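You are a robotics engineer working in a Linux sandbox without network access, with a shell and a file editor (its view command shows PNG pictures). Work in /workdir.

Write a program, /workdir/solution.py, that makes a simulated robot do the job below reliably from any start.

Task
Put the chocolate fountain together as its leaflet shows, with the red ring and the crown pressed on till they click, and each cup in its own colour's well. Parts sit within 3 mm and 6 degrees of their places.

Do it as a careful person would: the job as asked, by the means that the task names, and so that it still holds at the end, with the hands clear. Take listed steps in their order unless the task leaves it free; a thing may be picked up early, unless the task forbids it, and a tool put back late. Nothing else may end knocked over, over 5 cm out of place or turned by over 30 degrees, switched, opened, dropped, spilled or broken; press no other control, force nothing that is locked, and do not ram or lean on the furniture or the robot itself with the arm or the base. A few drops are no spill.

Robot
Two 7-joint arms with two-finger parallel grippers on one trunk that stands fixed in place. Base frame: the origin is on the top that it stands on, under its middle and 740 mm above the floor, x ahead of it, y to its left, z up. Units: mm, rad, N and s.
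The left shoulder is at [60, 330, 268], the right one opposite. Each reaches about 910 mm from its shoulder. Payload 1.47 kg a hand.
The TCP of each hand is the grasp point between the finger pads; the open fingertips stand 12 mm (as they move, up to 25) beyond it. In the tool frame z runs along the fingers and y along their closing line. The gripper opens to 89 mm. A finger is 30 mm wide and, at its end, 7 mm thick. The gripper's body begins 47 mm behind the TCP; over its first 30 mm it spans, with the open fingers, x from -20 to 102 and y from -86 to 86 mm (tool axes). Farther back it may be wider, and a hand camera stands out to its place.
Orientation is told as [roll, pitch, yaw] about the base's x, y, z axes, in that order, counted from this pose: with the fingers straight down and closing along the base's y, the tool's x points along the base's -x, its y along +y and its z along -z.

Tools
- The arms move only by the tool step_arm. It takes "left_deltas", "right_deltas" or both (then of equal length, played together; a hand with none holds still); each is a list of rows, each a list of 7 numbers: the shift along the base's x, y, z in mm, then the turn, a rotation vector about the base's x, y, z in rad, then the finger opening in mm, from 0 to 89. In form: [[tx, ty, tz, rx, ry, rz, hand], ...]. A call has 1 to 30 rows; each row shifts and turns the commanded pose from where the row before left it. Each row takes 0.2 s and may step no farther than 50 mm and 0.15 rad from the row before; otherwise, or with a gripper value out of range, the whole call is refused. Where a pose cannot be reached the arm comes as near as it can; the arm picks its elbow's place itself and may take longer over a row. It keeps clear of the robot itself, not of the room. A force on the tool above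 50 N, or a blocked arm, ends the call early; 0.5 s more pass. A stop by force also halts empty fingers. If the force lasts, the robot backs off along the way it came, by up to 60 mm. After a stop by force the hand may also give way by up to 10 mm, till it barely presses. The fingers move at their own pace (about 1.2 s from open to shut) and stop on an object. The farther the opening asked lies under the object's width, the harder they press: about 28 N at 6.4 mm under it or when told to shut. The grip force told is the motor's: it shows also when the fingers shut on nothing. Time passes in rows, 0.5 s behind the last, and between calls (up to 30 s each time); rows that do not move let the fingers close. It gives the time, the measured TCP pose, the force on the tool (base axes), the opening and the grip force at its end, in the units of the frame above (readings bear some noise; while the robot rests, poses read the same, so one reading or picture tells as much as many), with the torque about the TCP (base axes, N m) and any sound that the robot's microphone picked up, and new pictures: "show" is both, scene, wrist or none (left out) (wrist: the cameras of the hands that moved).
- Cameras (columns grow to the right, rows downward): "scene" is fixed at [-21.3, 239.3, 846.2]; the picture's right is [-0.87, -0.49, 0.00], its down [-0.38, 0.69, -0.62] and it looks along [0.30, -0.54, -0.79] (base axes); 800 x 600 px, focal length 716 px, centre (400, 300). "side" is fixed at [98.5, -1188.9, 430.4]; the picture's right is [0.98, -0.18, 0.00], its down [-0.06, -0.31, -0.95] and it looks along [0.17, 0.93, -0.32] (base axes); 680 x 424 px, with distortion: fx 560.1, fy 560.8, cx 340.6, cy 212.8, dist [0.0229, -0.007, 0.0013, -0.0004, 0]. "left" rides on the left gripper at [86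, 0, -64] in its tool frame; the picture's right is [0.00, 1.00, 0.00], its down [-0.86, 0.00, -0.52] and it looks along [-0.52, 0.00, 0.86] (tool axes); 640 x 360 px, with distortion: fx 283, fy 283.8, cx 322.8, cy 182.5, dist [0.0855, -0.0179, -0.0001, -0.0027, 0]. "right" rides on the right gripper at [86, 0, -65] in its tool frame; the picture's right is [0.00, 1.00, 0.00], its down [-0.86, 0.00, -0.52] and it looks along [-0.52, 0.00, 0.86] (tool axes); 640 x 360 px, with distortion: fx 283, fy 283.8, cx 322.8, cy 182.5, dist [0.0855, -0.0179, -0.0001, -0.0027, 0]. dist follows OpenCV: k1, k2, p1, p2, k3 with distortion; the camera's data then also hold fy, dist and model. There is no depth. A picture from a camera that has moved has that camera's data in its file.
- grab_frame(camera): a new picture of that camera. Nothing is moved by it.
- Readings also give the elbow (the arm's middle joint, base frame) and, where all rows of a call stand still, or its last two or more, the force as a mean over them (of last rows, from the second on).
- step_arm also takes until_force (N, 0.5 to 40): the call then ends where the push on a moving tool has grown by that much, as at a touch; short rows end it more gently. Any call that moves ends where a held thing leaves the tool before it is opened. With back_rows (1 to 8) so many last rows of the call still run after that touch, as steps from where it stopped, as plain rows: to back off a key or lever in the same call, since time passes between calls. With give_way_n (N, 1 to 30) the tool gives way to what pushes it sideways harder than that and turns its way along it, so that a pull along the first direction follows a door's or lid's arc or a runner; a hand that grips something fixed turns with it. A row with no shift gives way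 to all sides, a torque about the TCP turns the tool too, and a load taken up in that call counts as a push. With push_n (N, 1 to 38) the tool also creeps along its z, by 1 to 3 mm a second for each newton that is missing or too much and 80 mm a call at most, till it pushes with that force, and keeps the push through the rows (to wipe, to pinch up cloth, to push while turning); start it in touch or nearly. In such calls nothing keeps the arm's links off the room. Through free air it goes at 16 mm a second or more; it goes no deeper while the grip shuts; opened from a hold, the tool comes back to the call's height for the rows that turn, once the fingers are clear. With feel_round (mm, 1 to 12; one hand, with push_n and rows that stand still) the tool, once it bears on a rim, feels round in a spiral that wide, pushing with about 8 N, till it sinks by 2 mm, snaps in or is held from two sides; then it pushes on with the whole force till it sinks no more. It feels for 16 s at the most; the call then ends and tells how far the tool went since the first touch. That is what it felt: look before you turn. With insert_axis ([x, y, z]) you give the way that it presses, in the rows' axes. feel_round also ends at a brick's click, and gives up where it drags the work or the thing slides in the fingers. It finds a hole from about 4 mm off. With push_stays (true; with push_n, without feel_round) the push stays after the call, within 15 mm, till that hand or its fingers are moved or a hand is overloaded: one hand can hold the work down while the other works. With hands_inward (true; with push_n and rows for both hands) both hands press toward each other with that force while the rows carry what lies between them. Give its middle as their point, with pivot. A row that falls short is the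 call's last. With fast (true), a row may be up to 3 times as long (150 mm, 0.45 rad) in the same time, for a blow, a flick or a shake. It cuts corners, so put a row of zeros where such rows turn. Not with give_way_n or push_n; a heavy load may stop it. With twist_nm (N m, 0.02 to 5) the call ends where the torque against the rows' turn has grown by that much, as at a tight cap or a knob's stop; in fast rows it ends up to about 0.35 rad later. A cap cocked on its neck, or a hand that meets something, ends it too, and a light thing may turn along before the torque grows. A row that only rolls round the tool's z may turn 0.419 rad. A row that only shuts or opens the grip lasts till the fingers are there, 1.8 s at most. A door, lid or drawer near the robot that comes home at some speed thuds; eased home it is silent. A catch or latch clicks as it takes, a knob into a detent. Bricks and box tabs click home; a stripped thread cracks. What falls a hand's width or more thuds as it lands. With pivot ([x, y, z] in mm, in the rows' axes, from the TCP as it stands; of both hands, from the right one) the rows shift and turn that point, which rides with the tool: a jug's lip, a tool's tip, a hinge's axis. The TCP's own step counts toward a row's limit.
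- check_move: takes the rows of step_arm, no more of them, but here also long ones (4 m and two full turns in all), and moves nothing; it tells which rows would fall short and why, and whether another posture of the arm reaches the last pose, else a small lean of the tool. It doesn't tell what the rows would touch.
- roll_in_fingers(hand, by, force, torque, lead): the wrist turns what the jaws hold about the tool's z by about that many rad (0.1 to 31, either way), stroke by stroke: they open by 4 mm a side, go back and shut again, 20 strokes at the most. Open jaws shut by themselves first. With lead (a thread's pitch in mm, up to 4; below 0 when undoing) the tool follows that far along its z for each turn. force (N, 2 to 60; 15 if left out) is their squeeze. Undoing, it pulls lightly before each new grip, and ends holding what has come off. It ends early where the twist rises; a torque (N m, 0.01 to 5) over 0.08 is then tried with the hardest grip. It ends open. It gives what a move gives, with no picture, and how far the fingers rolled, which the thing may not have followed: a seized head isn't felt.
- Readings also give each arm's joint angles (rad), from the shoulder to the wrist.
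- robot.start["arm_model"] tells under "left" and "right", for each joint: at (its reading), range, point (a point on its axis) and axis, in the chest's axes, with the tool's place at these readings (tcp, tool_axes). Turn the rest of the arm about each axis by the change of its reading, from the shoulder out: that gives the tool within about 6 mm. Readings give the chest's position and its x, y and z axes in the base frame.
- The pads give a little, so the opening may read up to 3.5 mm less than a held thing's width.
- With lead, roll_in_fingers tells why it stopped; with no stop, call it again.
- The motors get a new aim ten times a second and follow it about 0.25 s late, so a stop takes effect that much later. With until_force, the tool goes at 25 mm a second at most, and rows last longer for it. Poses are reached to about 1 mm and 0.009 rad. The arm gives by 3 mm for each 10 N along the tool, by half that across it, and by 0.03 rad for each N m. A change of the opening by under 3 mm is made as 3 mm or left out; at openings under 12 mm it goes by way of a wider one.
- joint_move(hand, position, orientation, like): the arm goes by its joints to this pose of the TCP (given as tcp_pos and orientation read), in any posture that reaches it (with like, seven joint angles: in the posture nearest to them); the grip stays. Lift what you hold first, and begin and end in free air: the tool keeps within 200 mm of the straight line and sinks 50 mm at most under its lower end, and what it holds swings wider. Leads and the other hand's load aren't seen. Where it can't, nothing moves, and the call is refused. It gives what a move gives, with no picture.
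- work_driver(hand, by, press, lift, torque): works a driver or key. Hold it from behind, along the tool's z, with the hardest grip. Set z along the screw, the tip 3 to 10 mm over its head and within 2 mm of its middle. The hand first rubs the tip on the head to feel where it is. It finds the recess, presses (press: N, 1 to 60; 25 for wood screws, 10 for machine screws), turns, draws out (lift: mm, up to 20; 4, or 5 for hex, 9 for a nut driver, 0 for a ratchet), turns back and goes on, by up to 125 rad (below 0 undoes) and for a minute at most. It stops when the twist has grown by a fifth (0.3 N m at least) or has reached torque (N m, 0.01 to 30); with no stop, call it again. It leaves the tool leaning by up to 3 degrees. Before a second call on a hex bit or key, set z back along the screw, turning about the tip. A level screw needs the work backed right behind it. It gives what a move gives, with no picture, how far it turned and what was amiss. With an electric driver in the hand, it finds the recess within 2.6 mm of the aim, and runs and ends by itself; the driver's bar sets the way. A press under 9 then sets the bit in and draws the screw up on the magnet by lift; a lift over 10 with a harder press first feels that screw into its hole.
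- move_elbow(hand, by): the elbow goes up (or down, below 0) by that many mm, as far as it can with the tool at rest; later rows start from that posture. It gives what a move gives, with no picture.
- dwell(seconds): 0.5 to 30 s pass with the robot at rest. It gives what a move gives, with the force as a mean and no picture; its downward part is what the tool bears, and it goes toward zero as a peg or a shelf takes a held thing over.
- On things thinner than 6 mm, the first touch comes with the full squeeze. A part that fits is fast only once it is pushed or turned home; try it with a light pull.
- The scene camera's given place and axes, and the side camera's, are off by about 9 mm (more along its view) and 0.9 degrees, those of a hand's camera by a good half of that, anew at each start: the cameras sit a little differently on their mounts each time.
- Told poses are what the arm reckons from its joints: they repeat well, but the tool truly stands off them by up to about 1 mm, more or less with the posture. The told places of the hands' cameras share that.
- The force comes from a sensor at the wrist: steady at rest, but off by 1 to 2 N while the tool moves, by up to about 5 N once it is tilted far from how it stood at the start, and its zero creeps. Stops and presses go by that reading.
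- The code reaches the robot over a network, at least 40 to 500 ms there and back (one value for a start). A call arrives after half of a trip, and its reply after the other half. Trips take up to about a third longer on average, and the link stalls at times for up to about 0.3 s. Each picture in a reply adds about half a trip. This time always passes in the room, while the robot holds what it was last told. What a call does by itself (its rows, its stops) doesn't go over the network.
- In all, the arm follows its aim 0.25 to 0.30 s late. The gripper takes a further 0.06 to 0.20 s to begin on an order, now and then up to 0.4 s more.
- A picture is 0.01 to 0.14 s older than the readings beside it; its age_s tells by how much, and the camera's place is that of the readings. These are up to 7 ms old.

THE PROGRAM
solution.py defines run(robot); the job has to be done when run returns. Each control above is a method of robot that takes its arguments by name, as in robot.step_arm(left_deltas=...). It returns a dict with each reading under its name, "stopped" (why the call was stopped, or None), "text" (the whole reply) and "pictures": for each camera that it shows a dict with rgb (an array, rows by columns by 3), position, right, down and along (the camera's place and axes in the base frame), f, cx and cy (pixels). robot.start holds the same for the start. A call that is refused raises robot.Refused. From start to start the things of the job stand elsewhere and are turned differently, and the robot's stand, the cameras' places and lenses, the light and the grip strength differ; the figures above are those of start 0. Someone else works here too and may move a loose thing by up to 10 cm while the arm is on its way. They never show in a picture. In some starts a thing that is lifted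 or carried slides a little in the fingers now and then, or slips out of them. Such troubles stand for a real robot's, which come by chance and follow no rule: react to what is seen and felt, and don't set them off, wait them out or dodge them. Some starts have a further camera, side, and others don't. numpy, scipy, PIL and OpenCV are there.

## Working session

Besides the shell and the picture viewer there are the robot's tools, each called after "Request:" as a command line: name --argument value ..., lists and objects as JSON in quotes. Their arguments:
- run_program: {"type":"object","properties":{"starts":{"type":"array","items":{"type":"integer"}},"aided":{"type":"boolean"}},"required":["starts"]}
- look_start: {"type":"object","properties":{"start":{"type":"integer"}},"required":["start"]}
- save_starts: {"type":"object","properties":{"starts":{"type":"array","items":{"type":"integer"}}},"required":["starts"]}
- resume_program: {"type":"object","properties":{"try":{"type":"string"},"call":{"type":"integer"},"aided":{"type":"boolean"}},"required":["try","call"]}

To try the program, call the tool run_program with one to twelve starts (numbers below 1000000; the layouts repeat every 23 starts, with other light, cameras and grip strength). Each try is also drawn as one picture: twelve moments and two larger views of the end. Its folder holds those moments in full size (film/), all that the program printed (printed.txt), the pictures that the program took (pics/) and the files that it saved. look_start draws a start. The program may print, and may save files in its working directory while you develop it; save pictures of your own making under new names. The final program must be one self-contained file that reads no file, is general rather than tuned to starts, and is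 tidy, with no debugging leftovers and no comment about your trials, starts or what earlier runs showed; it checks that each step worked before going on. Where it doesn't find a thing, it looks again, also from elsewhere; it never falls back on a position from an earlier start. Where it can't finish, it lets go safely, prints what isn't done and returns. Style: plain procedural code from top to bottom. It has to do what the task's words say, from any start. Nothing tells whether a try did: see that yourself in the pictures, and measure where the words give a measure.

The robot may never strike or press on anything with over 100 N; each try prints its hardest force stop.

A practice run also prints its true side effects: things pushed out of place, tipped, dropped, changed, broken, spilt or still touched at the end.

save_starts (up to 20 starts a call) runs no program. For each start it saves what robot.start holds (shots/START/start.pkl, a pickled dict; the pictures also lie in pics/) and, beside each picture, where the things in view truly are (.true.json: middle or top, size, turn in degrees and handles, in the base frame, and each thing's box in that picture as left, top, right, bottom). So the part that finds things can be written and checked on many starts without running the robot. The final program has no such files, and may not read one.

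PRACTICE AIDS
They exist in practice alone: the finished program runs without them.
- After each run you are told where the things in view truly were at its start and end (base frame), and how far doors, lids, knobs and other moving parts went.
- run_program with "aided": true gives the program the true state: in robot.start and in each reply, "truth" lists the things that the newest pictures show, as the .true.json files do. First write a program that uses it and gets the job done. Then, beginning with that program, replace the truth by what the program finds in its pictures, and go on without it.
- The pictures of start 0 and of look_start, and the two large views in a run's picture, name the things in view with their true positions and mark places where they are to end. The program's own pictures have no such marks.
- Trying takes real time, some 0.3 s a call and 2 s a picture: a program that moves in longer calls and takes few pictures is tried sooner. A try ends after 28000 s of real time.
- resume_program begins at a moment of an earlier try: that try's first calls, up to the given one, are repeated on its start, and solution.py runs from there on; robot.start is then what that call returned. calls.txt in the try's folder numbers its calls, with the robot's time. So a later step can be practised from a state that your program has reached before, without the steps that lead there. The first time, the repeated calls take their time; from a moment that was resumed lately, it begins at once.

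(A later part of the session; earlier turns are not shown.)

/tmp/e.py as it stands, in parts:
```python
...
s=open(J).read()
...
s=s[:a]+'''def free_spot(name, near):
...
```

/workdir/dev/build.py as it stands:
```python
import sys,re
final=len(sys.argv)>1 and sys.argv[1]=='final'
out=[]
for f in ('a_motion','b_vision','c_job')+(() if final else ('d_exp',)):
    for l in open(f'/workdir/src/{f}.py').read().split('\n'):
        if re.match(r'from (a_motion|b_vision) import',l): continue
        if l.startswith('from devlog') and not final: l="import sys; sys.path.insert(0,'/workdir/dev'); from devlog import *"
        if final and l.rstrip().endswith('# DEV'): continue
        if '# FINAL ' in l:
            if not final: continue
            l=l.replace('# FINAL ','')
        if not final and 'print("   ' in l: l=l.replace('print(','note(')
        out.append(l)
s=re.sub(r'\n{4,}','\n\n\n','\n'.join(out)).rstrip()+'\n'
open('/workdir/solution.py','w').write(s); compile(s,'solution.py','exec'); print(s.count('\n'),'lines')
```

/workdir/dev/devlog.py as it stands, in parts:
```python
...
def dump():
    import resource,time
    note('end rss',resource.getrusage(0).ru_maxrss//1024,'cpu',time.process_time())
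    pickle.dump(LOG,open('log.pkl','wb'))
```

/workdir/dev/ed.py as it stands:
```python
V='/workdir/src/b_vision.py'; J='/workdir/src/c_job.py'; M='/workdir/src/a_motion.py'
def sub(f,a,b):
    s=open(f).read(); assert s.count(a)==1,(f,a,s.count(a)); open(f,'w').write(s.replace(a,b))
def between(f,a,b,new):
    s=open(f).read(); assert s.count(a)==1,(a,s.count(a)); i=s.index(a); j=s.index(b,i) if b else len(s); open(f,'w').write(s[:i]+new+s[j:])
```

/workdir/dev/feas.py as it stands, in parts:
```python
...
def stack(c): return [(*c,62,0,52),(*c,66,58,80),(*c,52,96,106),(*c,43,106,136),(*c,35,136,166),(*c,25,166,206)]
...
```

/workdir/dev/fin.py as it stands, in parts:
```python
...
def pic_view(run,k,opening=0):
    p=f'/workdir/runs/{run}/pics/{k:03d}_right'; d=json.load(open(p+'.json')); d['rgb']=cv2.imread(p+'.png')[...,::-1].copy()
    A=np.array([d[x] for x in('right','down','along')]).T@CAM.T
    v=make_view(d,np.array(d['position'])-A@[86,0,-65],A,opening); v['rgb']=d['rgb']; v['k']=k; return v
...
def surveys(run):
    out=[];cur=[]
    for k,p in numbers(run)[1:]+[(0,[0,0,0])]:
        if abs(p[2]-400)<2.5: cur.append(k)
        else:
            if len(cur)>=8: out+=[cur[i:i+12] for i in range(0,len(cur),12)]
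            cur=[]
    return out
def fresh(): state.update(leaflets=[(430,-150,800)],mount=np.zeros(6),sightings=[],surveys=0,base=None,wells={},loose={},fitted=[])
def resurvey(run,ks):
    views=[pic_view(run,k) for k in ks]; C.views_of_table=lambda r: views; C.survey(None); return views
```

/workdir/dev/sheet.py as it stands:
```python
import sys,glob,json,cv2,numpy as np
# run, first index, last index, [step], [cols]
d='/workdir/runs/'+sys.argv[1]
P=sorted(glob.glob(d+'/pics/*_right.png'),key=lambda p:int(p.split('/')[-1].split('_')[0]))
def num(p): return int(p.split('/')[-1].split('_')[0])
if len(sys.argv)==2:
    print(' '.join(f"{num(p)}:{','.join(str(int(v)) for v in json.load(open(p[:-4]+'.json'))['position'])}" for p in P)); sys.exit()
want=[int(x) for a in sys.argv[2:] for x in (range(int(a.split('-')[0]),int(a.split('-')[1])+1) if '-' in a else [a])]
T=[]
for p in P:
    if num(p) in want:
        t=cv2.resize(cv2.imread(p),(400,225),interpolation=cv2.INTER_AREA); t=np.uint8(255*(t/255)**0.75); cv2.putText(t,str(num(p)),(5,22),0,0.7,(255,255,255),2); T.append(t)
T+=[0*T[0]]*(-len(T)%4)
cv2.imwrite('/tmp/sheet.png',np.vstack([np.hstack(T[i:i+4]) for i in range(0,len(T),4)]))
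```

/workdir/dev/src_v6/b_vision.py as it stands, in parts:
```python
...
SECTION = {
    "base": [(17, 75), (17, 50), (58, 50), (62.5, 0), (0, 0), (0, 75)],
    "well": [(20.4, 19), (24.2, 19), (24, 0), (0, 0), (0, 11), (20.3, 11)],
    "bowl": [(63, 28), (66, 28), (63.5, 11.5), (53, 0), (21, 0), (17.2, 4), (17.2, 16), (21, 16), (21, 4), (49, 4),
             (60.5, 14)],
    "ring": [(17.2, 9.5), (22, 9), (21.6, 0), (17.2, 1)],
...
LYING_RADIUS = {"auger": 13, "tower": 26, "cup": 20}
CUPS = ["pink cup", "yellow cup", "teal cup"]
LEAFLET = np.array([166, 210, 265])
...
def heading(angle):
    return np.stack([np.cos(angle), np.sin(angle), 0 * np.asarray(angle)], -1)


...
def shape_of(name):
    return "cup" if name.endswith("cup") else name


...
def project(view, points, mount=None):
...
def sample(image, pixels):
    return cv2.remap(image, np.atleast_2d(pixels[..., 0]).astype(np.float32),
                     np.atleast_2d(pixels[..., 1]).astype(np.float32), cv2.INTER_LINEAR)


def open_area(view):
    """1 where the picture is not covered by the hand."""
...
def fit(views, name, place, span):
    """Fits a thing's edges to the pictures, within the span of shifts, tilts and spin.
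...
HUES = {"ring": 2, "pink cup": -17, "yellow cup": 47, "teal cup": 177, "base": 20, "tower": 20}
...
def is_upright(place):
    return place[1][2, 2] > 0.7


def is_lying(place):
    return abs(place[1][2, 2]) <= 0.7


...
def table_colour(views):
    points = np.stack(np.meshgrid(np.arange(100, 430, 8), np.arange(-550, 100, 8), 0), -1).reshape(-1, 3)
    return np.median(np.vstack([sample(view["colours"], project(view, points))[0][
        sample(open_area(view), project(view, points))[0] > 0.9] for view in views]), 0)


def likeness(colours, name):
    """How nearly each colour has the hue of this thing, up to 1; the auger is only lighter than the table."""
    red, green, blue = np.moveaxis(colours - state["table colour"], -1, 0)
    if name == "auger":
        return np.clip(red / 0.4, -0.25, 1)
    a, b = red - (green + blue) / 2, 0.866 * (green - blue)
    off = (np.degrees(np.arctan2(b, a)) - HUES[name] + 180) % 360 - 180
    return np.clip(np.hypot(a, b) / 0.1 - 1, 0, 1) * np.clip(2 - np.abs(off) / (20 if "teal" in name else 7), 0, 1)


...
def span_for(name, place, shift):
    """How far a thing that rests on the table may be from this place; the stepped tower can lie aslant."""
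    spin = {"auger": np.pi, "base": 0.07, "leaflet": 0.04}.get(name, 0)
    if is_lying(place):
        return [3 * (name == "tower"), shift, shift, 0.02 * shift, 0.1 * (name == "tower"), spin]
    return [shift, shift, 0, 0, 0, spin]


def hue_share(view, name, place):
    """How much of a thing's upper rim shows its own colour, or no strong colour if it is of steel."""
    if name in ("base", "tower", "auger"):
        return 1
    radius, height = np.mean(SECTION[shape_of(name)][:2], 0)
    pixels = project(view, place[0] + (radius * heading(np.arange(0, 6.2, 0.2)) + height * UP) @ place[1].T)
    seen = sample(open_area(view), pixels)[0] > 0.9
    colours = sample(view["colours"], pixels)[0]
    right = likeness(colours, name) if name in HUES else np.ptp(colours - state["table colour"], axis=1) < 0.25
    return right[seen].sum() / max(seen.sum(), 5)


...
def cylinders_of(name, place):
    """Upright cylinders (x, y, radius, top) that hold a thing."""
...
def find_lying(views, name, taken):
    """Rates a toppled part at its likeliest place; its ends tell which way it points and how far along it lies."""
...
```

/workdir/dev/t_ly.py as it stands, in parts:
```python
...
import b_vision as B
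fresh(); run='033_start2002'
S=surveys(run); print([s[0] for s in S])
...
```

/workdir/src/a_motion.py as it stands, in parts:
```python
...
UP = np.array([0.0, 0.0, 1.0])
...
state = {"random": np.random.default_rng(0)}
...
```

```bash
cd /workdir/dev && cat > t_ly2.py <<'E'
from fin import *
import b_vision as B
fresh(); run='033_start2002'
S=surveys(run)
state['mount']=np.array([3.4,-0.7,4.3,0.0040,-0.0056,-0.001])
views=resurvey(run,S[3])
pl=state['loose']['pink cup']
def hs(view,name,place,radius,height):
    pixels = project(view, place[0] + (radius * heading(np.arange(0, 6.2, 0.2)) + height * UP) @ place[1].T)
    seen = sample(open_area(view), pixels)[0] > 0.9
    colours = sample(view["colours"], pixels)[0]
    red, green, blue = np.moveaxis(colours - state["table colour"], -1, 0)
    a, b = red - (green + blue) / 2, 0.866 * (green - blue)
    return round(likeness(colours,name)[seen].sum()/max(seen.sum(),5),2), np.median(np.degrees(np.arctan2(b,a))).round(), np.median(np.hypot(a,b)).round(2)
print(HUES)
for k in (365,463,515,607):
    v=pic_view(run,k,56)
    p,sh=fit([v],'pink cup',pl,span_for('pink cup',pl,8))
    print(k,sh,hs(v,'pink cup',p,18.4,34),hs(v,'pink cup',p,18.4,17))
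for v in views:
    p,sh=fit([v],'pink cup',pl,span_for('pink cup',pl,8))
    print(v['k'],np.round(sh,2),hs(v,'pink cup',p,18.4,34),hs(v,'pink cup',p,18.4,17))
E
python3 t_ly2.py 2>&1 | tail -30
```

```text
{'ring': 2, 'pink cup': -17, 'yellow cup': 47, 'teal cup': 177, 'base': 20, 'tower': 20}
365 [0.854406] (np.float64(0.08), np.float32(-33.0), np.float32(0.19)) (np.float64(0.74), np.float32(-26.0), np.float32(0.42))
463 [0.84326065] (np.float64(0.07), np.float32(-33.0), np.float32(0.2)) (np.float64(0.74), np.float32(-26.0), np.float32(0.42))
515 [0.8513094] (np.float64(0.06), np.float32(-35.0), np.float32(0.18)) (np.float64(0.71), np.float32(-26.0), np.float32(0.42))
607 [0.84932196] (np.float64(0.12), np.float32(-32.0), np.float32(0.2)) (np.float64(0.76), np.float32(-26.0), np.float32(0.42))
315 [0.] (np.float32(0.0), np.float32(-134.0), np.float32(0.13)) (np.float32(0.0), np.float32(-26.0), np.float32(0.13))
317 [0.] (np.float32(0.0), np.float32(-134.0), np.float32(0.13)) (np.float32(0.0), np.float32(-133.0), np.float32(0.03))
319 [0.96] (np.float64(0.59), np.float32(-26.0), np.float32(0.34)) (np.float64(0.83), np.float32(-25.0), np.float32(0.4))
322 [0.87] (np.float64(0.26), np.float32(-30.0), np.float32(0.24)) (np.float64(0.79), np.float32(-26.0), np.float32(0.4))
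324 [0.76] (np.float64(0.59), np.float32(-27.0), np.float32(0.33)) (np.float64(0.76), np.float32(-26.0), np.float32(0.4))
327 [0.] (np.float32(0.0), np.float32(-134.0), np.float32(0.13)) (np.float32(0.0), np.float32(-134.0), np.float32(0.13))
331 [0.] (np.float32(0.0), np.float32(-134.0), np.float32(0.13)) (np.float32(0.0), np.float32(-134.0), np.float32(0.13))
333 [0.] (np.float32(0.0), np.float32(-134.0), np.float32(0.13)) (np.float32(0.0), np.float32(-134.0), np.float32(0.13))
335 [0.92] (np.float64(0.52), np.float32(-27.0), np.float32(0.29)) (np.float64(0.86), np.float32(-25.0), np.float32(0.43))
339 [0.] (np.float32(0.0), np.float32(-134.0), np.float32(0.13)) (np.float32(0.0), np.float32(-134.0), np.float32(0.13))
343 [0.91] (np.float64(0.46), np.float32(-28.0), np.float32(0.28)) (np.float64(0.8), np.float32(-25.0), np.float32(0.41))
347 [0.82] (np.float64(0.38), np.float32(-32.0), np.float32(0.17)) (np.float64(0.84), np.float32(-25.0), np.float32(0.41))
```

```bash
cd /workdir/dev && cat > e1.py <<'E'
from ed import *
sub(V,'''    """How much of a thing's upper rim shows its own colour, or no strong colour if it is of steel."""''','''    """How much of a thing's upper rim (its waist, if it lies) shows its own colour, or no strong one if of steel."""''')
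sub(V,'''    radius, height = np.mean(SECTION[shape_of(name)][:2], 0)
''','''    radius, height = np.mean(SECTION[shape_of(name)][:2], 0) * [1, 0.5 if is_lying(place) else 1]
''')
E
python3 e1.py && cat > t_ly3.py <<'E'
from fin import *
import sys
for run in sys.argv[1:]:
    fresh(); S=surveys(run)
    views=resurvey(run,S[0]); out=[]
    for cup in CUPS:
        up=max(q for q,p,n in state['rated'] if n==cup and is_upright(p))
        taken=cylinders_of("base",state['base'])+[c for n,p in state['loose'].items() if n!=cup for c in cylinders_of(n,p)]
        q,p=find_lying(views,cup,taken)
        q2,p2=find_lying(views,cup,taken+cylinders_of(cup,state['loose'][cup]))
        out.append(f'{cup[:2]} up {up:.2f} lying {q:.2f} gone {q2:.2f}')
    print(run,' | '.join(out),flush=True)
E
(timeout 560 python3 t_ly3.py 032_start152 032_start153 032_start154 032_start155 032_start156 > /tmp/a.txt 2>&1 &  timeout 560 python3 t_ly3.py 032_start157 032_start158 032_start159 032_start160 032_start162 > /tmp/b.txt 2>&1; wait); cat /tmp/a.txt /tmp/b.txt
```

```text
032_start152 pi up 0.91 lying 0.71 gone 0.69 | ye up 0.98 lying 0.66 gone 0.13 | te up 0.92 lying 0.75 gone 0.72
032_start153 pi up 0.74 lying 0.70 gone 0.39 | ye up 0.97 lying 0.71 gone 0.64 | te up 0.94 lying 0.68 gone 0.42
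032_start154 pi up 0.97 lying 0.65 gone 0.51 | ye up 0.97 lying 0.73 gone 0.16 | te up 0.97 lying 0.67 gone 0.55
032_start155 pi up 0.97 lying 0.64 gone 0.67 | ye up 0.98 lying 0.70 gone 0.16 | te up 0.94 lying 0.72 gone 0.65
032_start156 pi up 0.94 lying 0.63 gone 0.35 | ye up 0.94 lying 0.72 gone 0.13 | te up 0.95 lying 0.72 gone 0.49
032_start157 pi up 0.97 lying 0.62 gone 0.41 | ye up 0.98 lying 0.69 gone 0.17 | te up 0.96 lying 0.67 gone 0.55
032_start158 pi up 0.96 lying 0.71 gone 0.52 | ye up 0.96 lying 0.76 gone 0.17 | te up 0.95 lying 0.73 gone 0.68
032_start159 pi up 0.93 lying 0.70 gone 0.63 | ye up 0.98 lying 0.70 gone 0.19 | te up 0.96 lying 0.71 gone 0.54
032_start160 pi up 0.98 lying 0.64 gone 0.54 | ye up 0.98 lying 0.72 gone 0.13 | te up 0.96 lying 0.77 gone 0.75
032_start162 pi up 0.64 lying 0.67 gone 0.36 | ye up 0.95 lying 0.74 gone 0.30 | te up 0.95 lying 0.73 gone 0.61
```

```bash
cd /workdir/dev && cat > e2.py <<'E'
from ed import *
sub(V,'''    """How much of a thing's upper rim (its waist, if it lies) shows its own colour, or no strong one if of steel."""''','''    """How much of a thing's upper rim shows its own colour, or no strong colour if it is of steel."""''')
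sub(V,'''    radius, height = np.mean(SECTION[shape_of(name)][:2], 0) * [1, 0.5 if is_lying(place) else 1]
''','''    radius, height = np.mean(SECTION[shape_of(name)][:2], 0)
''')
E
python3 e2.py; grep -n -B3 -A3 "^HUES" ../src/b_vision.py; sed -n 105,124p ../src/b_vision.py; sed -n 286,314p ../src/b_vision.py
cat > t_hue.py <<'E'
from fin import *
import sys,pickle
res={}
for run in sys.argv[2:]:
    fresh(); S=surveys(run)
    views=resurvey(run,S[0]); out=[]
    for name in ('pink cup','ring','yellow cup'):
        if name not in state['loose']: out.append(name+' missing'); continue
        place=state['loose'][name]; H=[]
        for v in views:
            p,sh=fit([v],name,place,span_for(name,place,5))
            if sh[0]<0.6: continue
            radius, height = np.mean(SECTION[shape_of(name)][:2], 0)
            pixels = project(v, p[0] + (radius * heading(np.arange(0, 6.2, 0.2)) + height * UP) @ p[1].T)
            red, green, blue = np.moveaxis(sample(v["colours"], pixels)[0] - state["table colour"], -1, 0)
            a, b = red - (green + blue) / 2, 0.866 * (green - blue)
            H.append(np.c_[np.degrees(np.arctan2(b,a)),np.hypot(a,b)])
        H=np.vstack(H); res[run,name]=H
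        q=max(q for q,p,n in state['rated'] if n==name and is_upright(p))
        out.append(f"{name[:2]} q{q:.2f} hue {np.percentile(H[:,0],[10,50,90]).round()} c {np.median(H[:,1]):.2f}")
    print(run[-3:],' | '.join(out),flush=True)
pickle.dump(res,open(sys.argv[1],'wb'))
E
A=$(cd ../runs; ls -d 031_* ; ls -d 024_* | head -6); B=$(cd ../runs; ls -d 032_*; ls -d 024_* | tail -6)
(timeout 570 python3 t_hue.py /tmp/h1.pkl $A > /tmp/a.txt 2>&1 &  timeout 570 python3 t_hue.py /tmp/h2.pkl $B > /tmp/b.txt 2>&1; wait); cat /tmp/a.txt /tmp/b.txt
```

```text
231-
232-TABLE = (-60, 660, -760, 260)
233-CELL = 1.5
234:HUES = {"ring": 2, "pink cup": -17, "yellow cup": 47, "teal cup": 177, "base": 20, "tower": 20}
235-TELLING_EDGES = {"base": (0, 2), "bowl": (0, 1), "ring": (0, 1), "large tier": (0, 1, 3), "medium tier": (0, 1, 3),
236-                 "small tier": (0, 1, 3), "crown": (0, 1, 5), "cup": (0, 1), "tower": (0, 1), "auger": ()}
237-


# ---------------------------------------------------------------- pictures

def edge_field(colours):
    """Edge strength and direction at each pixel, as a vector at twice the angle of the gradient."""
    gx, gy = cv2.Sobel(colours, -1, 1, 0) / 8, cv2.Sobel(colours, -1, 0, 1) / 8
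    xx, yy, xy = (product @ np.ones(3, np.float32) for product in (gx * gx, gy * gy, gx * gy))
    return np.dstack([xx - yy, 2 * xy]) / (xx + yy + 0.02 ** 2)[..., None] ** 0.75


def make_view(picture, tcp, axes, opening):
    colours = cv2.GaussianBlur(np.log(picture["rgb"].astype(np.float32) + 12), (0, 0), 0.7)
    hand = carried(np.vstack([finger_balls(opening) + [0, 0, 0, 1], palm_balls(opening)[[0, 1, 8, 9]]]), tcp, axes)
    return dict(lens=[picture["f"], picture.get("fy", picture["f"]), picture["cx"], picture["cy"]],
                dist=np.array(picture.get("dist", np.zeros(5)), float), eye=np.array(picture["position"], float),
                axes=np.array([picture[k] for k in ("right", "down", "along")], float).T,
                colours=colours, edges=edge_field(colours), hand=hand)




def evidence(view, name):
    """For each cell of the table, how much the picture looks as if the thing stood there."""
    section, area, terms = SECTION[shape_of(name)], open_area(view), []
    for radius, height in (section[k] for k in TELLING_EDGES[shape_of(name)]):
        pixels = plan_pixels(view, height)
        field = edge_field(sample(view["colours"], pixels))
        field *= (sample(area, pixels) / (cv2.magnitude(field[..., 0], field[..., 1]) + 0.15))[..., None]
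        ring, angle = ring_kernel(radius)
        terms.append(cv2.filter2D(field[..., 0], -1, ring * np.cos(angle))
                     + cv2.filter2D(field[..., 1], -1, ring * np.sin(angle)))
    if name == "auger":
        light, contrasts = likeness(view["colours"], name), []
        for height in (25, 45, 65, 85):
            pixels = plan_pixels(view, height)
            plan = sample(light, pixels)
            contrast = cv2.filter2D(plan, -1, ring_kernel(5, 3)[0]) - cv2.filter2D(plan, -1, ring_kernel(21, 2)[0])
            contrasts.append(np.tanh(2 * contrast) * sample(area, pixels))
        return (np.mean(contrasts, 0) + np.min(contrasts, 0)) / 2
    score = np.mean(terms, 0)
    if name in HUES:
        hue = likeness(view["colours"], name) * area
        rings = {"base": [(40, 50)], "tower": [(15, 20), (15, 60), (15, 100)]}.get(name, [np.mean(section[:2], 0)])
        score = 0.5 * score + 0.4 * np.min([cv2.filter2D(sample(hue, plan_pixels(view, height)), -1,
                                                         ring_kernel(radius)[0]) for radius, height in rings], 0)
    return score


140 pi q0.91 hue [-19. -17. -16.] c 0.34 | ri q0.97 hue [1. 2. 4.] c 0.82 | ye q0.97 hue [44. 47. 50.] c 0.73
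141 pi q0.95 hue [-18. -17. -15.] c 0.37 | ri q0.96 hue [1. 2. 3.] c 0.72 | ye q0.97 hue [44. 47. 49.] c 0.76
142 pi q0.98 hue [-18. -18. -16.] c 0.41 | ri q0.98 hue [2. 2. 3.] c 0.77 | ye q0.97 hue [44. 47. 49.] c 0.76
143 pi q0.94 hue [-18. -17. -15.] c 0.37 | ri q0.97 hue [-0.  2.  4.] c 0.71 | ye q0.96 hue [15. 46. 49.] c 0.68
144 pi q0.91 hue [-19. -17. -16.] c 0.36 | ri q0.97 hue [-1.  1.  2.] c 0.62 | ye q0.98 hue [45. 47. 49.] c 0.79
145 pi q0.92 hue [-20. -18. -17.] c 0.34 | ri q0.98 hue [-1.  2.  4.] c 0.68 | ye q0.98 hue [46. 48. 49.] c 0.72
146 pi q0.96 hue [-20. -20. -18.] c 0.39 | ri q0.98 hue [1. 2. 4.] c 0.86 | ye q0.98 hue [43. 47. 50.] c 0.68
147 pi q0.96 hue [-17. -16. -14.] c 0.38 | ri q0.97 hue [1. 2. 4.] c 0.64 | ye q0.95 hue [41. 46. 49.] c 0.74
148 pi q0.91 hue [-19. -18. -17.] c 0.39 | ri q0.98 hue [-1.  1.  3.] c 0.61 | ye q0.97 hue [41. 47. 50.] c 0.70
149 pi q0.97 hue [-17. -15. -14.] c 0.39 | ri q0.98 hue [2. 3. 3.] c 0.83 | ye q0.98 hue [45. 47. 49.] c 0.82
150 pi q0.97 hue [-19. -18. -17.] c 0.36 | ri q0.98 hue [2. 3. 4.] c 0.84 | ye q0.98 hue [46. 48. 50.] c 0.79
151 pi q0.97 hue [-20. -19. -18.] c 0.40 | ri q0.98 hue [2. 2. 3.] c 0.80 | ye q0.97 hue [44. 47. 50.] c 0.72
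101 pi q0.96 hue [-18. -17. -15.] c 0.39 | ri q0.97 hue [1. 2. 3.] c 0.65 | ye q0.94 hue [33. 45. 49.] c 0.70
152 pi q0.91 hue [-19. -17. -16.] c 0.32 | ri q0.96 hue [-0.  1.  2.] c 0.62 | ye q0.98 hue [46. 47. 49.] c 0.78
153 pi q0.73 hue [-35. -31. -29.] c 0.35 | ri q0.98 hue [-4. -1. -0.] c 0.76 | ye q0.97 hue [48. 50. 51.] c 0.66
154 pi q0.97 hue [-18. -17. -16.] c 0.37 | ri q0.98 hue [2. 3. 3.] c 0.83 | ye q0.97 hue [44. 47. 49.] c 0.69
155 pi q0.97 hue [-20. -18. -16.] c 0.39 | ri q0.98 hue [2. 3. 4.] c 0.85 | ye q0.98 hue [45. 47. 49.] c 0.71
156 pi q0.94 hue [-20. -19. -18.] c 0.35 | ri q0.97 hue [2. 2. 3.] c 0.78 | ye q0.94 hue [45. 46. 49.] c 0.67
157 pi q0.97 hue [-19. -18. -15.] c 0.39 | ri q0.98 hue [2. 3. 4.] c 0.86 | ye q0.98 hue [46. 48. 50.] c 0.79
158 pi q0.96 hue [-18. -17. -16.] c 0.38 | ri q0.98 hue [2. 3. 3.] c 0.80 | ye q0.96 hue [43. 46. 49.] c 0.69
159 pi q0.93 hue [-18. -16. -15.] c 0.36 | ri q0.98 hue [2. 3. 4.] c 0.90 | ye q0.98 hue [44. 47. 48.] c 0.72
160 pi q0.98 hue [-18. -17. -14.] c 0.40 | ri q0.98 hue [-6.  3.  4.] c 0.88 | ye q0.98 hue [47. 48. 49.] c 0.90
161 pi q0.94 hue [-19. -18. -17.] c 0.41 | ri q0.97 hue [1. 2. 3.] c 0.73 | ye q0.98 hue [-5. 46. 48.] c 0.71
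162 pi q0.65 hue [-35. -30. -28.] c 0.29 | ri q0.95 hue [-6. -3. -1.] c 0.56 | ye q0.95 hue [49. 50. 52.] c 0.64
163 pi q0.94 hue [-19. -19. -18.] c 0.32 | ri q0.98 hue [2. 3. 3.] c 0.85 | ye q0.98 hue [45. 48. 50.] c 0.75
```

```bash
cd /workdir; ls runs/032_start162 | head; ls runs | wc -l; ls shots | wc -l; ls shots/0 shots/0/pics; python3 dev/sheet.py 032_start162 | cut -c1-400
```

```text
calls.txt
film
film.png
pics
printed.txt
solution.py
138
40
shots/0:
pics
start.pkl

shots/0/pics:
000_left.json
000_left.png
000_left.true.json
000_right.json
000_right.png
000_right.true.json
000_scene.json
000_scene.png
000_scene.true.json
000_side.json
000_side.png
000_side.true.json
0:265,-299,392 7:219,-620,400 9:378,-620,400 12:298,-540,400 15:299,-300,399 17:379,-460,400 21:218,100,400 24:299,180,400 26:379,100,399 29:298,-59,400 33:219,-459,400 39:378,-140,399 42:218,-220,400 46:214,-176,236 49:344,-101,237 51:214,-26,236 63:169,119,195 69:171,119,116 76:171,119,94 87:258,-187,221 91:257,-186,193 105:258,-186,223 113:631,111,190 119:634,111,110 127:633,112,91 137:337,-69,
```

```bash
cd /workdir/dev && cat > t_tab.py <<'E'
from fin import *
import sys
runs=sorted(os.path.basename(d) for d in glob.glob('/workdir/runs/0[23]*'))
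seen=set()
for run in runs:
    st=run.split('start')[1]
    if st in seen: continue
    try:
        S=surveys(run); fresh()
        views=[pic_view(run,k) for k in S[0]]
    except Exception as e: continue
    seen.add(st)
    r,g,b=table_colour(views); a,bb=r-(g+b)/2,0.866*(g-b)
    print(f"{st}({int(st)%23}):{np.mean([r,g,b]):.1f},{np.hypot(a,bb):.2f}@{np.degrees(np.arctan2(bb,a)):.0f}",end='  ',flush=True)
E
timeout 570 python3 t_tab.py
```

```text
46(0):4.7,0.03@48  47(1):4.8,0.05@164  48(2):4.8,0.05@128  49(3):4.8,0.04@75  50(4):4.8,0.05@142  51(5):4.8,0.09@65  52(6):5.1,0.08@53  53(7):4.8,0.04@146  54(8):5.0,0.06@116  55(9):5.0,0.10@177  56(10):5.0,0.14@-166  57(11):4.7,0.07@152  1000(11):4.6,0.06@104  1001(12):4.9,0.06@-176  1002(13):4.9,0.03@99  58(12):4.8,0.02@133  59(13):4.9,0.05@100  63(17):4.9,0.04@64  64(18):4.9,0.08@69  65(19):4.9,0.11@-172  67(21):4.8,0.12@29  68(22):4.7,0.05@119  69(0):4.8,0.06@62  1003(14):4.7,0.05@118  1004(15):4.7,0.07@79  1005(16):4.9,0.10@-168  70(1):4.7,0.11@41  71(2):4.7,0.10@176  72(3):5.0,0.08@66  73(4):4.8,0.07@93  74(5):4.7,0.04@105  76(7):4.7,0.04@102  77(8):4.8,0.05@130  79(10):4.7,0.03@80  88(19):4.8,0.07@77  101(9):4.7,0.13@-178  102(10):4.7,0.05@136  103(11):5.0,0.03@83  104(12):4.8,0.07@144  105(13):5.0,0.08@-175  106(14):4.9,0.04@128  107(15):4.7,0.15@46  108(16):4.8,0.06@88  109(17):4.8,0.06@82  110(18):4.8,0.11@-166  111(19):4.9,0.08@173  112(20):4.8,0.09@81  2000(22):4.7,0.05@108  2002(1):4.7,0.15@41  2004(3):4.7,0.09@158  2011(10):4.9,0.04@68  126(11):4.8,0.02@116  127(12):4.6,0.06@85  128(13):4.9,0.13@48  2010(9):4.7,0.04@68  3004(14):4.7,0.22@35  3007(17):4.9,0.08@53  3010(20):4.9,0.02@96  4015(13):4.8,0.04@146  4021(19):4.8,0.04@100  4038(13):4.9,0.04@109  4044(19):4.8,0.04@149  140(2):4.5,0.06@67  141(3):4.8,0.04@120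  142(4):4.8,0.04@93  143(5):4.7,0.03@75  144(6):4.7,0.06@157  145(7):5.1,0.06@101  146(8):4.8,0.12@53  147(9):4.7,0.08@-168  148(10):4.8,0.03@80  149(11):4.8,0.09@-162  150(12):5.0,0.06@158  151(13):4.9,0.07@83  152(14):4.7,0.09@176  153(15):4.7,0.19@47  154(16):4.9,0.03@92  155(17):4.8,0.09@72  156(18):4.8,0.05@69  157(19):4.9,0.04@71  158(20):4.9,0.08@176  159(21):4.8,0.05@158  160(22):4.8,0.04@79  161(0):4.6,0.06@129  162(1):4.7,0.07@50  163(2):4.9,0.06@74  
```

```bash
cd /workdir && python3 - <<'E'
import cv2,numpy as np
T=[cv2.imread(f'runs/{r}/pics/{k}_right.png') for r,k in (('032_start162','046'),('032_start162','039'))]
import glob
for r in ('032_start153','032_start154'):
    P=sorted(glob.glob(f'runs/{r}/pics/*_right.png')); T+= [cv2.imread(P[13]),cv2.imread(P[11])]
cv2.imwrite('/tmp/s.png',np.vstack([np.hstack(T[i:i+2]) for i in (0,2,4)]))
E
```

```text
(no output)
```

View /tmp/s.png

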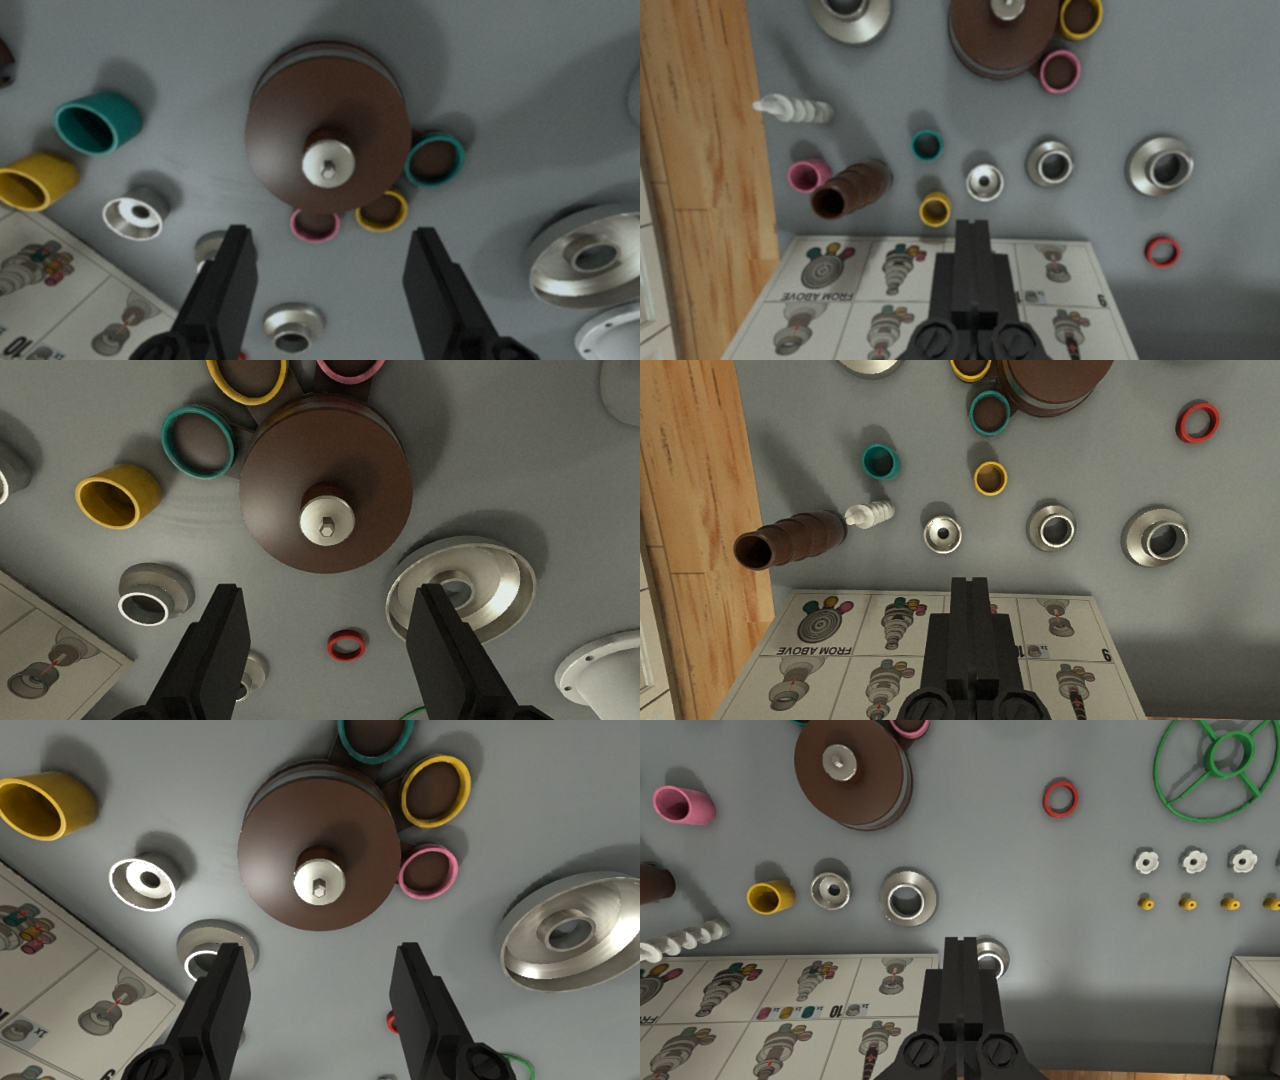

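```bash
cd /workdir/dev && cat > e3.py <<'E'
from ed import *
sub(V,'''    points = np.stack(np.meshgrid(np.arange(100, 430, 8), np.arange(-550, 100, 8), 0), -1).reshape(-1, 3)
    return np.median(np.vstack([sample(view["colours"], project(view, points))[0][
        sample(open_area(view), project(view, points))[0] > 0.9] for view in views]), 0)
''','''    """The usual brightness and tint of the table in front of the two arms; other colours are judged against it."""
    points = np.stack(np.meshgrid(np.arange(100, 430, 8), np.arange(-380, 200, 8), 0), -1).reshape(-1, 3)
    colours = np.vstack([sample(view["colours"], project(view, points))[0][
        sample(open_area(view), project(view, points))[0] > 0.9] for view in views])
    light = colours.mean(1, keepdims=True)
    return np.float32(np.median(light) + np.median(colours - light, 0))
''')
E
python3 e3.py
sed -i "s/for name in ('pink cup','ring','yellow cup')/for name in ('pink cup','ring','yellow cup','teal cup','tower')/; s/print(run\[-3:\],' | '.join(out),flush=True)/print(run[-4:],' | '.join(out),'| au',round(max(q for q,p,n in state['rated'] if n=='auger'),2),'min',round(min(max(q for q,p,n in state['rated'] if n==m) for m in C.STACK if m!='auger'),2),len(state['loose']),flush=True)/; s/hue {np.percentile(H\[:,0\],\[10,50,90\]).round()} c /{np.median(H[:,0]%360 if 'teal' in name else H[:,0]):.0f} c/" t_hue.py
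(timeout 570 python3 t_hue.py /tmp/h1.pkl 032_start153 032_start162 033_start3004 024_start107 031_start146 024_start101 031_start149 031_start140 031_start145 032_start152 > /tmp/a.txt 2>&1 &  timeout 570 python3 t_hue.py /tmp/h2.pkl 033_start2002 023_start70 029_start128 022_start67 024_start110 032_start154 031_start144 032_start161 024_start103 032_start159 > /tmp/b.txt 2>&1; wait); cat /tmp/a.txt /tmp/b.txt
```

```text
t153 pi q0.91 -18 c0.41 | ri q0.98 3 c0.85 | ye q0.97 48 c0.76 | te q0.94 178 c0.54 | to q0.81 19 c0.31 | au 0.58 min 0.81 11
t162 pi q0.86 -15 c0.37 | ri q0.95 2 c0.66 | ye q0.95 47 c0.74 | te q0.94 177 c0.47 | to q0.77 18 c0.28 | au 0.67 min 0.77 11
3004 pi q0.93 -19 c0.32 | ri q0.97 2 c0.68 | ye q0.97 46 c0.70 | te q0.95 178 c0.68 | to q0.78 17 c0.26 | au 0.75 min 0.78 11
t107 pi q0.88 -18 c0.42 | ri q0.97 3 c0.88 | ye q0.96 47 c0.76 | te q0.92 178 c0.53 | to q0.75 18 c0.31 | au 0.5 min 0.75 11
t146 pi q0.96 -19 c0.40 | ri q0.98 3 c0.87 | ye q0.98 47 c0.69 | te q0.95 179 c0.56 | to q0.83 19 c0.32 | au 0.71 min 0.83 11
t101 pi q0.96 -16 c0.40 | ri q0.97 2 c0.66 | ye q0.95 45 c0.71 | te q0.93 178 c0.62 | to q0.80 17 c0.24 | au 0.73 min 0.8 11
t149 pi q0.97 -15 c0.40 | ri q0.98 3 c0.83 | ye q0.98 47 c0.82 | te q0.96 177 c0.44 | to q0.86 20 c0.36 | au 0.73 min 0.82 11
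t140 pi q0.91 -16 c0.35 | ri q0.97 3 c0.83 | ye q0.97 47 c0.74 | te q0.91 177 c0.51 | to q0.78 18 c0.27 | au 0.73 min 0.78 11
t145 pi q0.91 -18 c0.35 | ri q0.98 2 c0.67 | ye q0.98 47 c0.73 | te q0.94 178 c0.48 | to q0.82 17 c0.23 | au 0.62 min 0.82 11
t152 pi q0.91 -15 c0.34 | ri q0.97 2 c0.64 | ye q0.98 46 c0.80 | te q0.92 178 c0.63 | to q0.82 18 c0.27 | au 0.78 min 0.82 11
2002 pi q0.91 -17 c0.38 | ri q0.96 1 c0.60 | ye q0.97 47 c0.80 | te q0.92 178 c0.55 | to q0.86 18 c0.30 | au 0.7 min 0.85 11
rt70 pi q0.88 -17 c0.37 | ri q0.96 1 c0.54 | ye q0.95 47 c0.73 | te q0.96 178 c0.50 | to q0.82 18 c0.29 | au 0.66 min 0.82 11
t128 pi q0.94 -18 c0.42 | ri q0.95 3 c0.78 | ye q0.91 47 c0.79 | te q0.93 178 c0.53 | to q0.77 18 c0.29 | au 0.55 min 0.77 11
rt67 pi q0.95 -18 c0.37 | ri q0.98 3 c0.91 | ye q0.98 47 c0.70 | te q0.97 178 c0.62 | to q0.86 19 c0.32 | au 0.75 min 0.85 11
t110 pi q0.94 -15 c0.39 | ri q0.98 3 c0.89 | ye q0.95 45 c0.70 | te q0.94 177 c0.65 | to q0.84 18 c0.25 | au 0.6 min 0.83 11
t154 pi q0.97 -17 c0.38 | ri q0.98 3 c0.84 | ye q0.97 46 c0.69 | te q0.97 178 c0.59 | to q0.86 18 c0.25 | au 0.78 min 0.86 11
t144 pi q0.90 -16 c0.37 | ri q0.97 1 c0.63 | ye q0.98 47 c0.80 | te q0.93 177 c0.49 | to q0.81 17 c0.20 | au 0.74 min 0.8 11
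t161 pi q0.94 -17 c0.42 | ri q0.97 2 c0.75 | ye q0.98 46 c0.72 | te q0.96 178 c0.59 | to q0.84 17 c0.26 | au 0.66 min 0.84 11
t103 pi q0.94 -17 c0.38 | ri q0.98 3 c0.82 | ye q0.98 48 c0.79 | te q0.94 177 c0.41 | to q0.85 20 c0.36 | au 0.7 min 0.8 11
t159 pi q0.93 -16 c0.37 | ri q0.98 3 c0.90 | ye q0.98 46 c0.72 | te q0.96 178 c0.64 | to q0.79 19 c0.34 | au 0.73 min 0.79 11
```

```bash
cd /workdir && python3 dev/build.py final && python3 dev/lint.py; cp solution.py dev/final_v9.py; rm -rf dev/src_v9; cp -r src dev/src_v9; diff dev/final_v8.py solution.py
```

```text
1625 lines
unused top ['run']
626,628c626,631
<     points = np.stack(np.meshgrid(np.arange(100, 430, 8), np.arange(-550, 100, 8), 0), -1).reshape(-1, 3)
<     return np.median(np.vstack([sample(view["colours"], project(view, points))[0][
<         sample(open_area(view), project(view, points))[0] > 0.9] for view in views]), 0)
---
>     """The usual brightness and tint of the table in front of the two arms; other colours are judged against it."""
>     points = np.stack(np.meshgrid(np.arange(100, 430, 8), np.arange(-380, 200, 8), 0), -1).reshape(-1, 3)
>     colours = np.vstack([sample(view["colours"], project(view, points))[0][
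>         sample(open_area(view), project(view, points))[0] > 0.9] for view in views])
>     light = colours.mean(1, keepdims=True)
>     return np.float32(np.median(light) + np.median(colours - light, 0))
978a982,983
>         stands = [SHOULDER["right"], base[0]] + [place[0] for place in state["loose"].values()]
>         state["ground"] = cv2.convexHull(np.float32(stands)[:, :2].copy())
1092,1095c1097,1102
< def free_spot(name, near):
<     """A point among the parts' places on the table, with room round it for this part and the hand."""
<     points = np.array([(x, y, 0) for x in range(150, 400, 10) for y in range(-600, -50, 10)], float)
<     room = gap_to_room(np.c_[points, 0 * points[:, 0]][:, None], obstacles(name))
---
> def free_spot(name, near, failed):
>     """A point with room for this part and the hand, well inside the stretch of table on which parts were seen."""
>     points = np.array([(x, y, 0) for x in range(130, 450, 10) for y in range(-650, 150, 10)], float)
>     inset = np.array([cv2.pointPolygonTest(state["ground"], (x, y), True) for x, y, _ in points])
>     room = gap_to_room(np.c_[points, 0 * points[:, 0]][:, None], obstacles(name) + failed)
>     room -= max(SECTION[shape_of(name)])[0]
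1097c1104,1105
<     merit = np.minimum(room, 100) + 0.5 * np.minimum(from_column, 280) - 0.1 * np.linalg.norm(points - near, axis=1)
---
>     merit = np.minimum(room, 80) + 0.5 * np.minimum(from_column, 280) + 0.4 * np.minimum(inset, 80)
>     merit -= 0.1 * np.linalg.norm(points - near, axis=1) + 300 * (room < 10) + 1000 * (inset < -10)
1118c1126
< def resting_station(name, near):
---
> def resting_station(name, near, failed=()):
1121c1129
<     return table_station(name, free_spot(name, near) + height * UP)
---
>     return table_station(name, free_spot(name, near, list(failed)) + height * UP)
1468,1471c1476,1479
<     station = resting_station(name, held_place()[0])
<     point = station[0]
<     for _ in range(3):
<         yaw = carry(robot, name, station) if gripping() else None
---
>     failed = []
>     while gripping() and len(failed) < 4:
>         station = resting_station(name, held_place()[0], failed)
>         point, yaw = station[0], carry(robot, name, station)
1476,1478c1484,1488
<             lower(robot, point - 10 * UP, yaw)
<             let_go(robot, name)
<             return
---
>             if lower(robot, point - 10 * UP, yaw):
>                 let_go(robot, name)
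>                 return
>             rise(robot, 70)
>         failed.append((*point[:2], 10, 0))
1569a1580
>             stand = state["base"][0]
1571a1583,1585
>             if "bowl" in state["loose"] and np.linalg.norm(state["base"][0] - stand) > 15:
>                 print("The base has been moved")
>                 make_room(robot)
```

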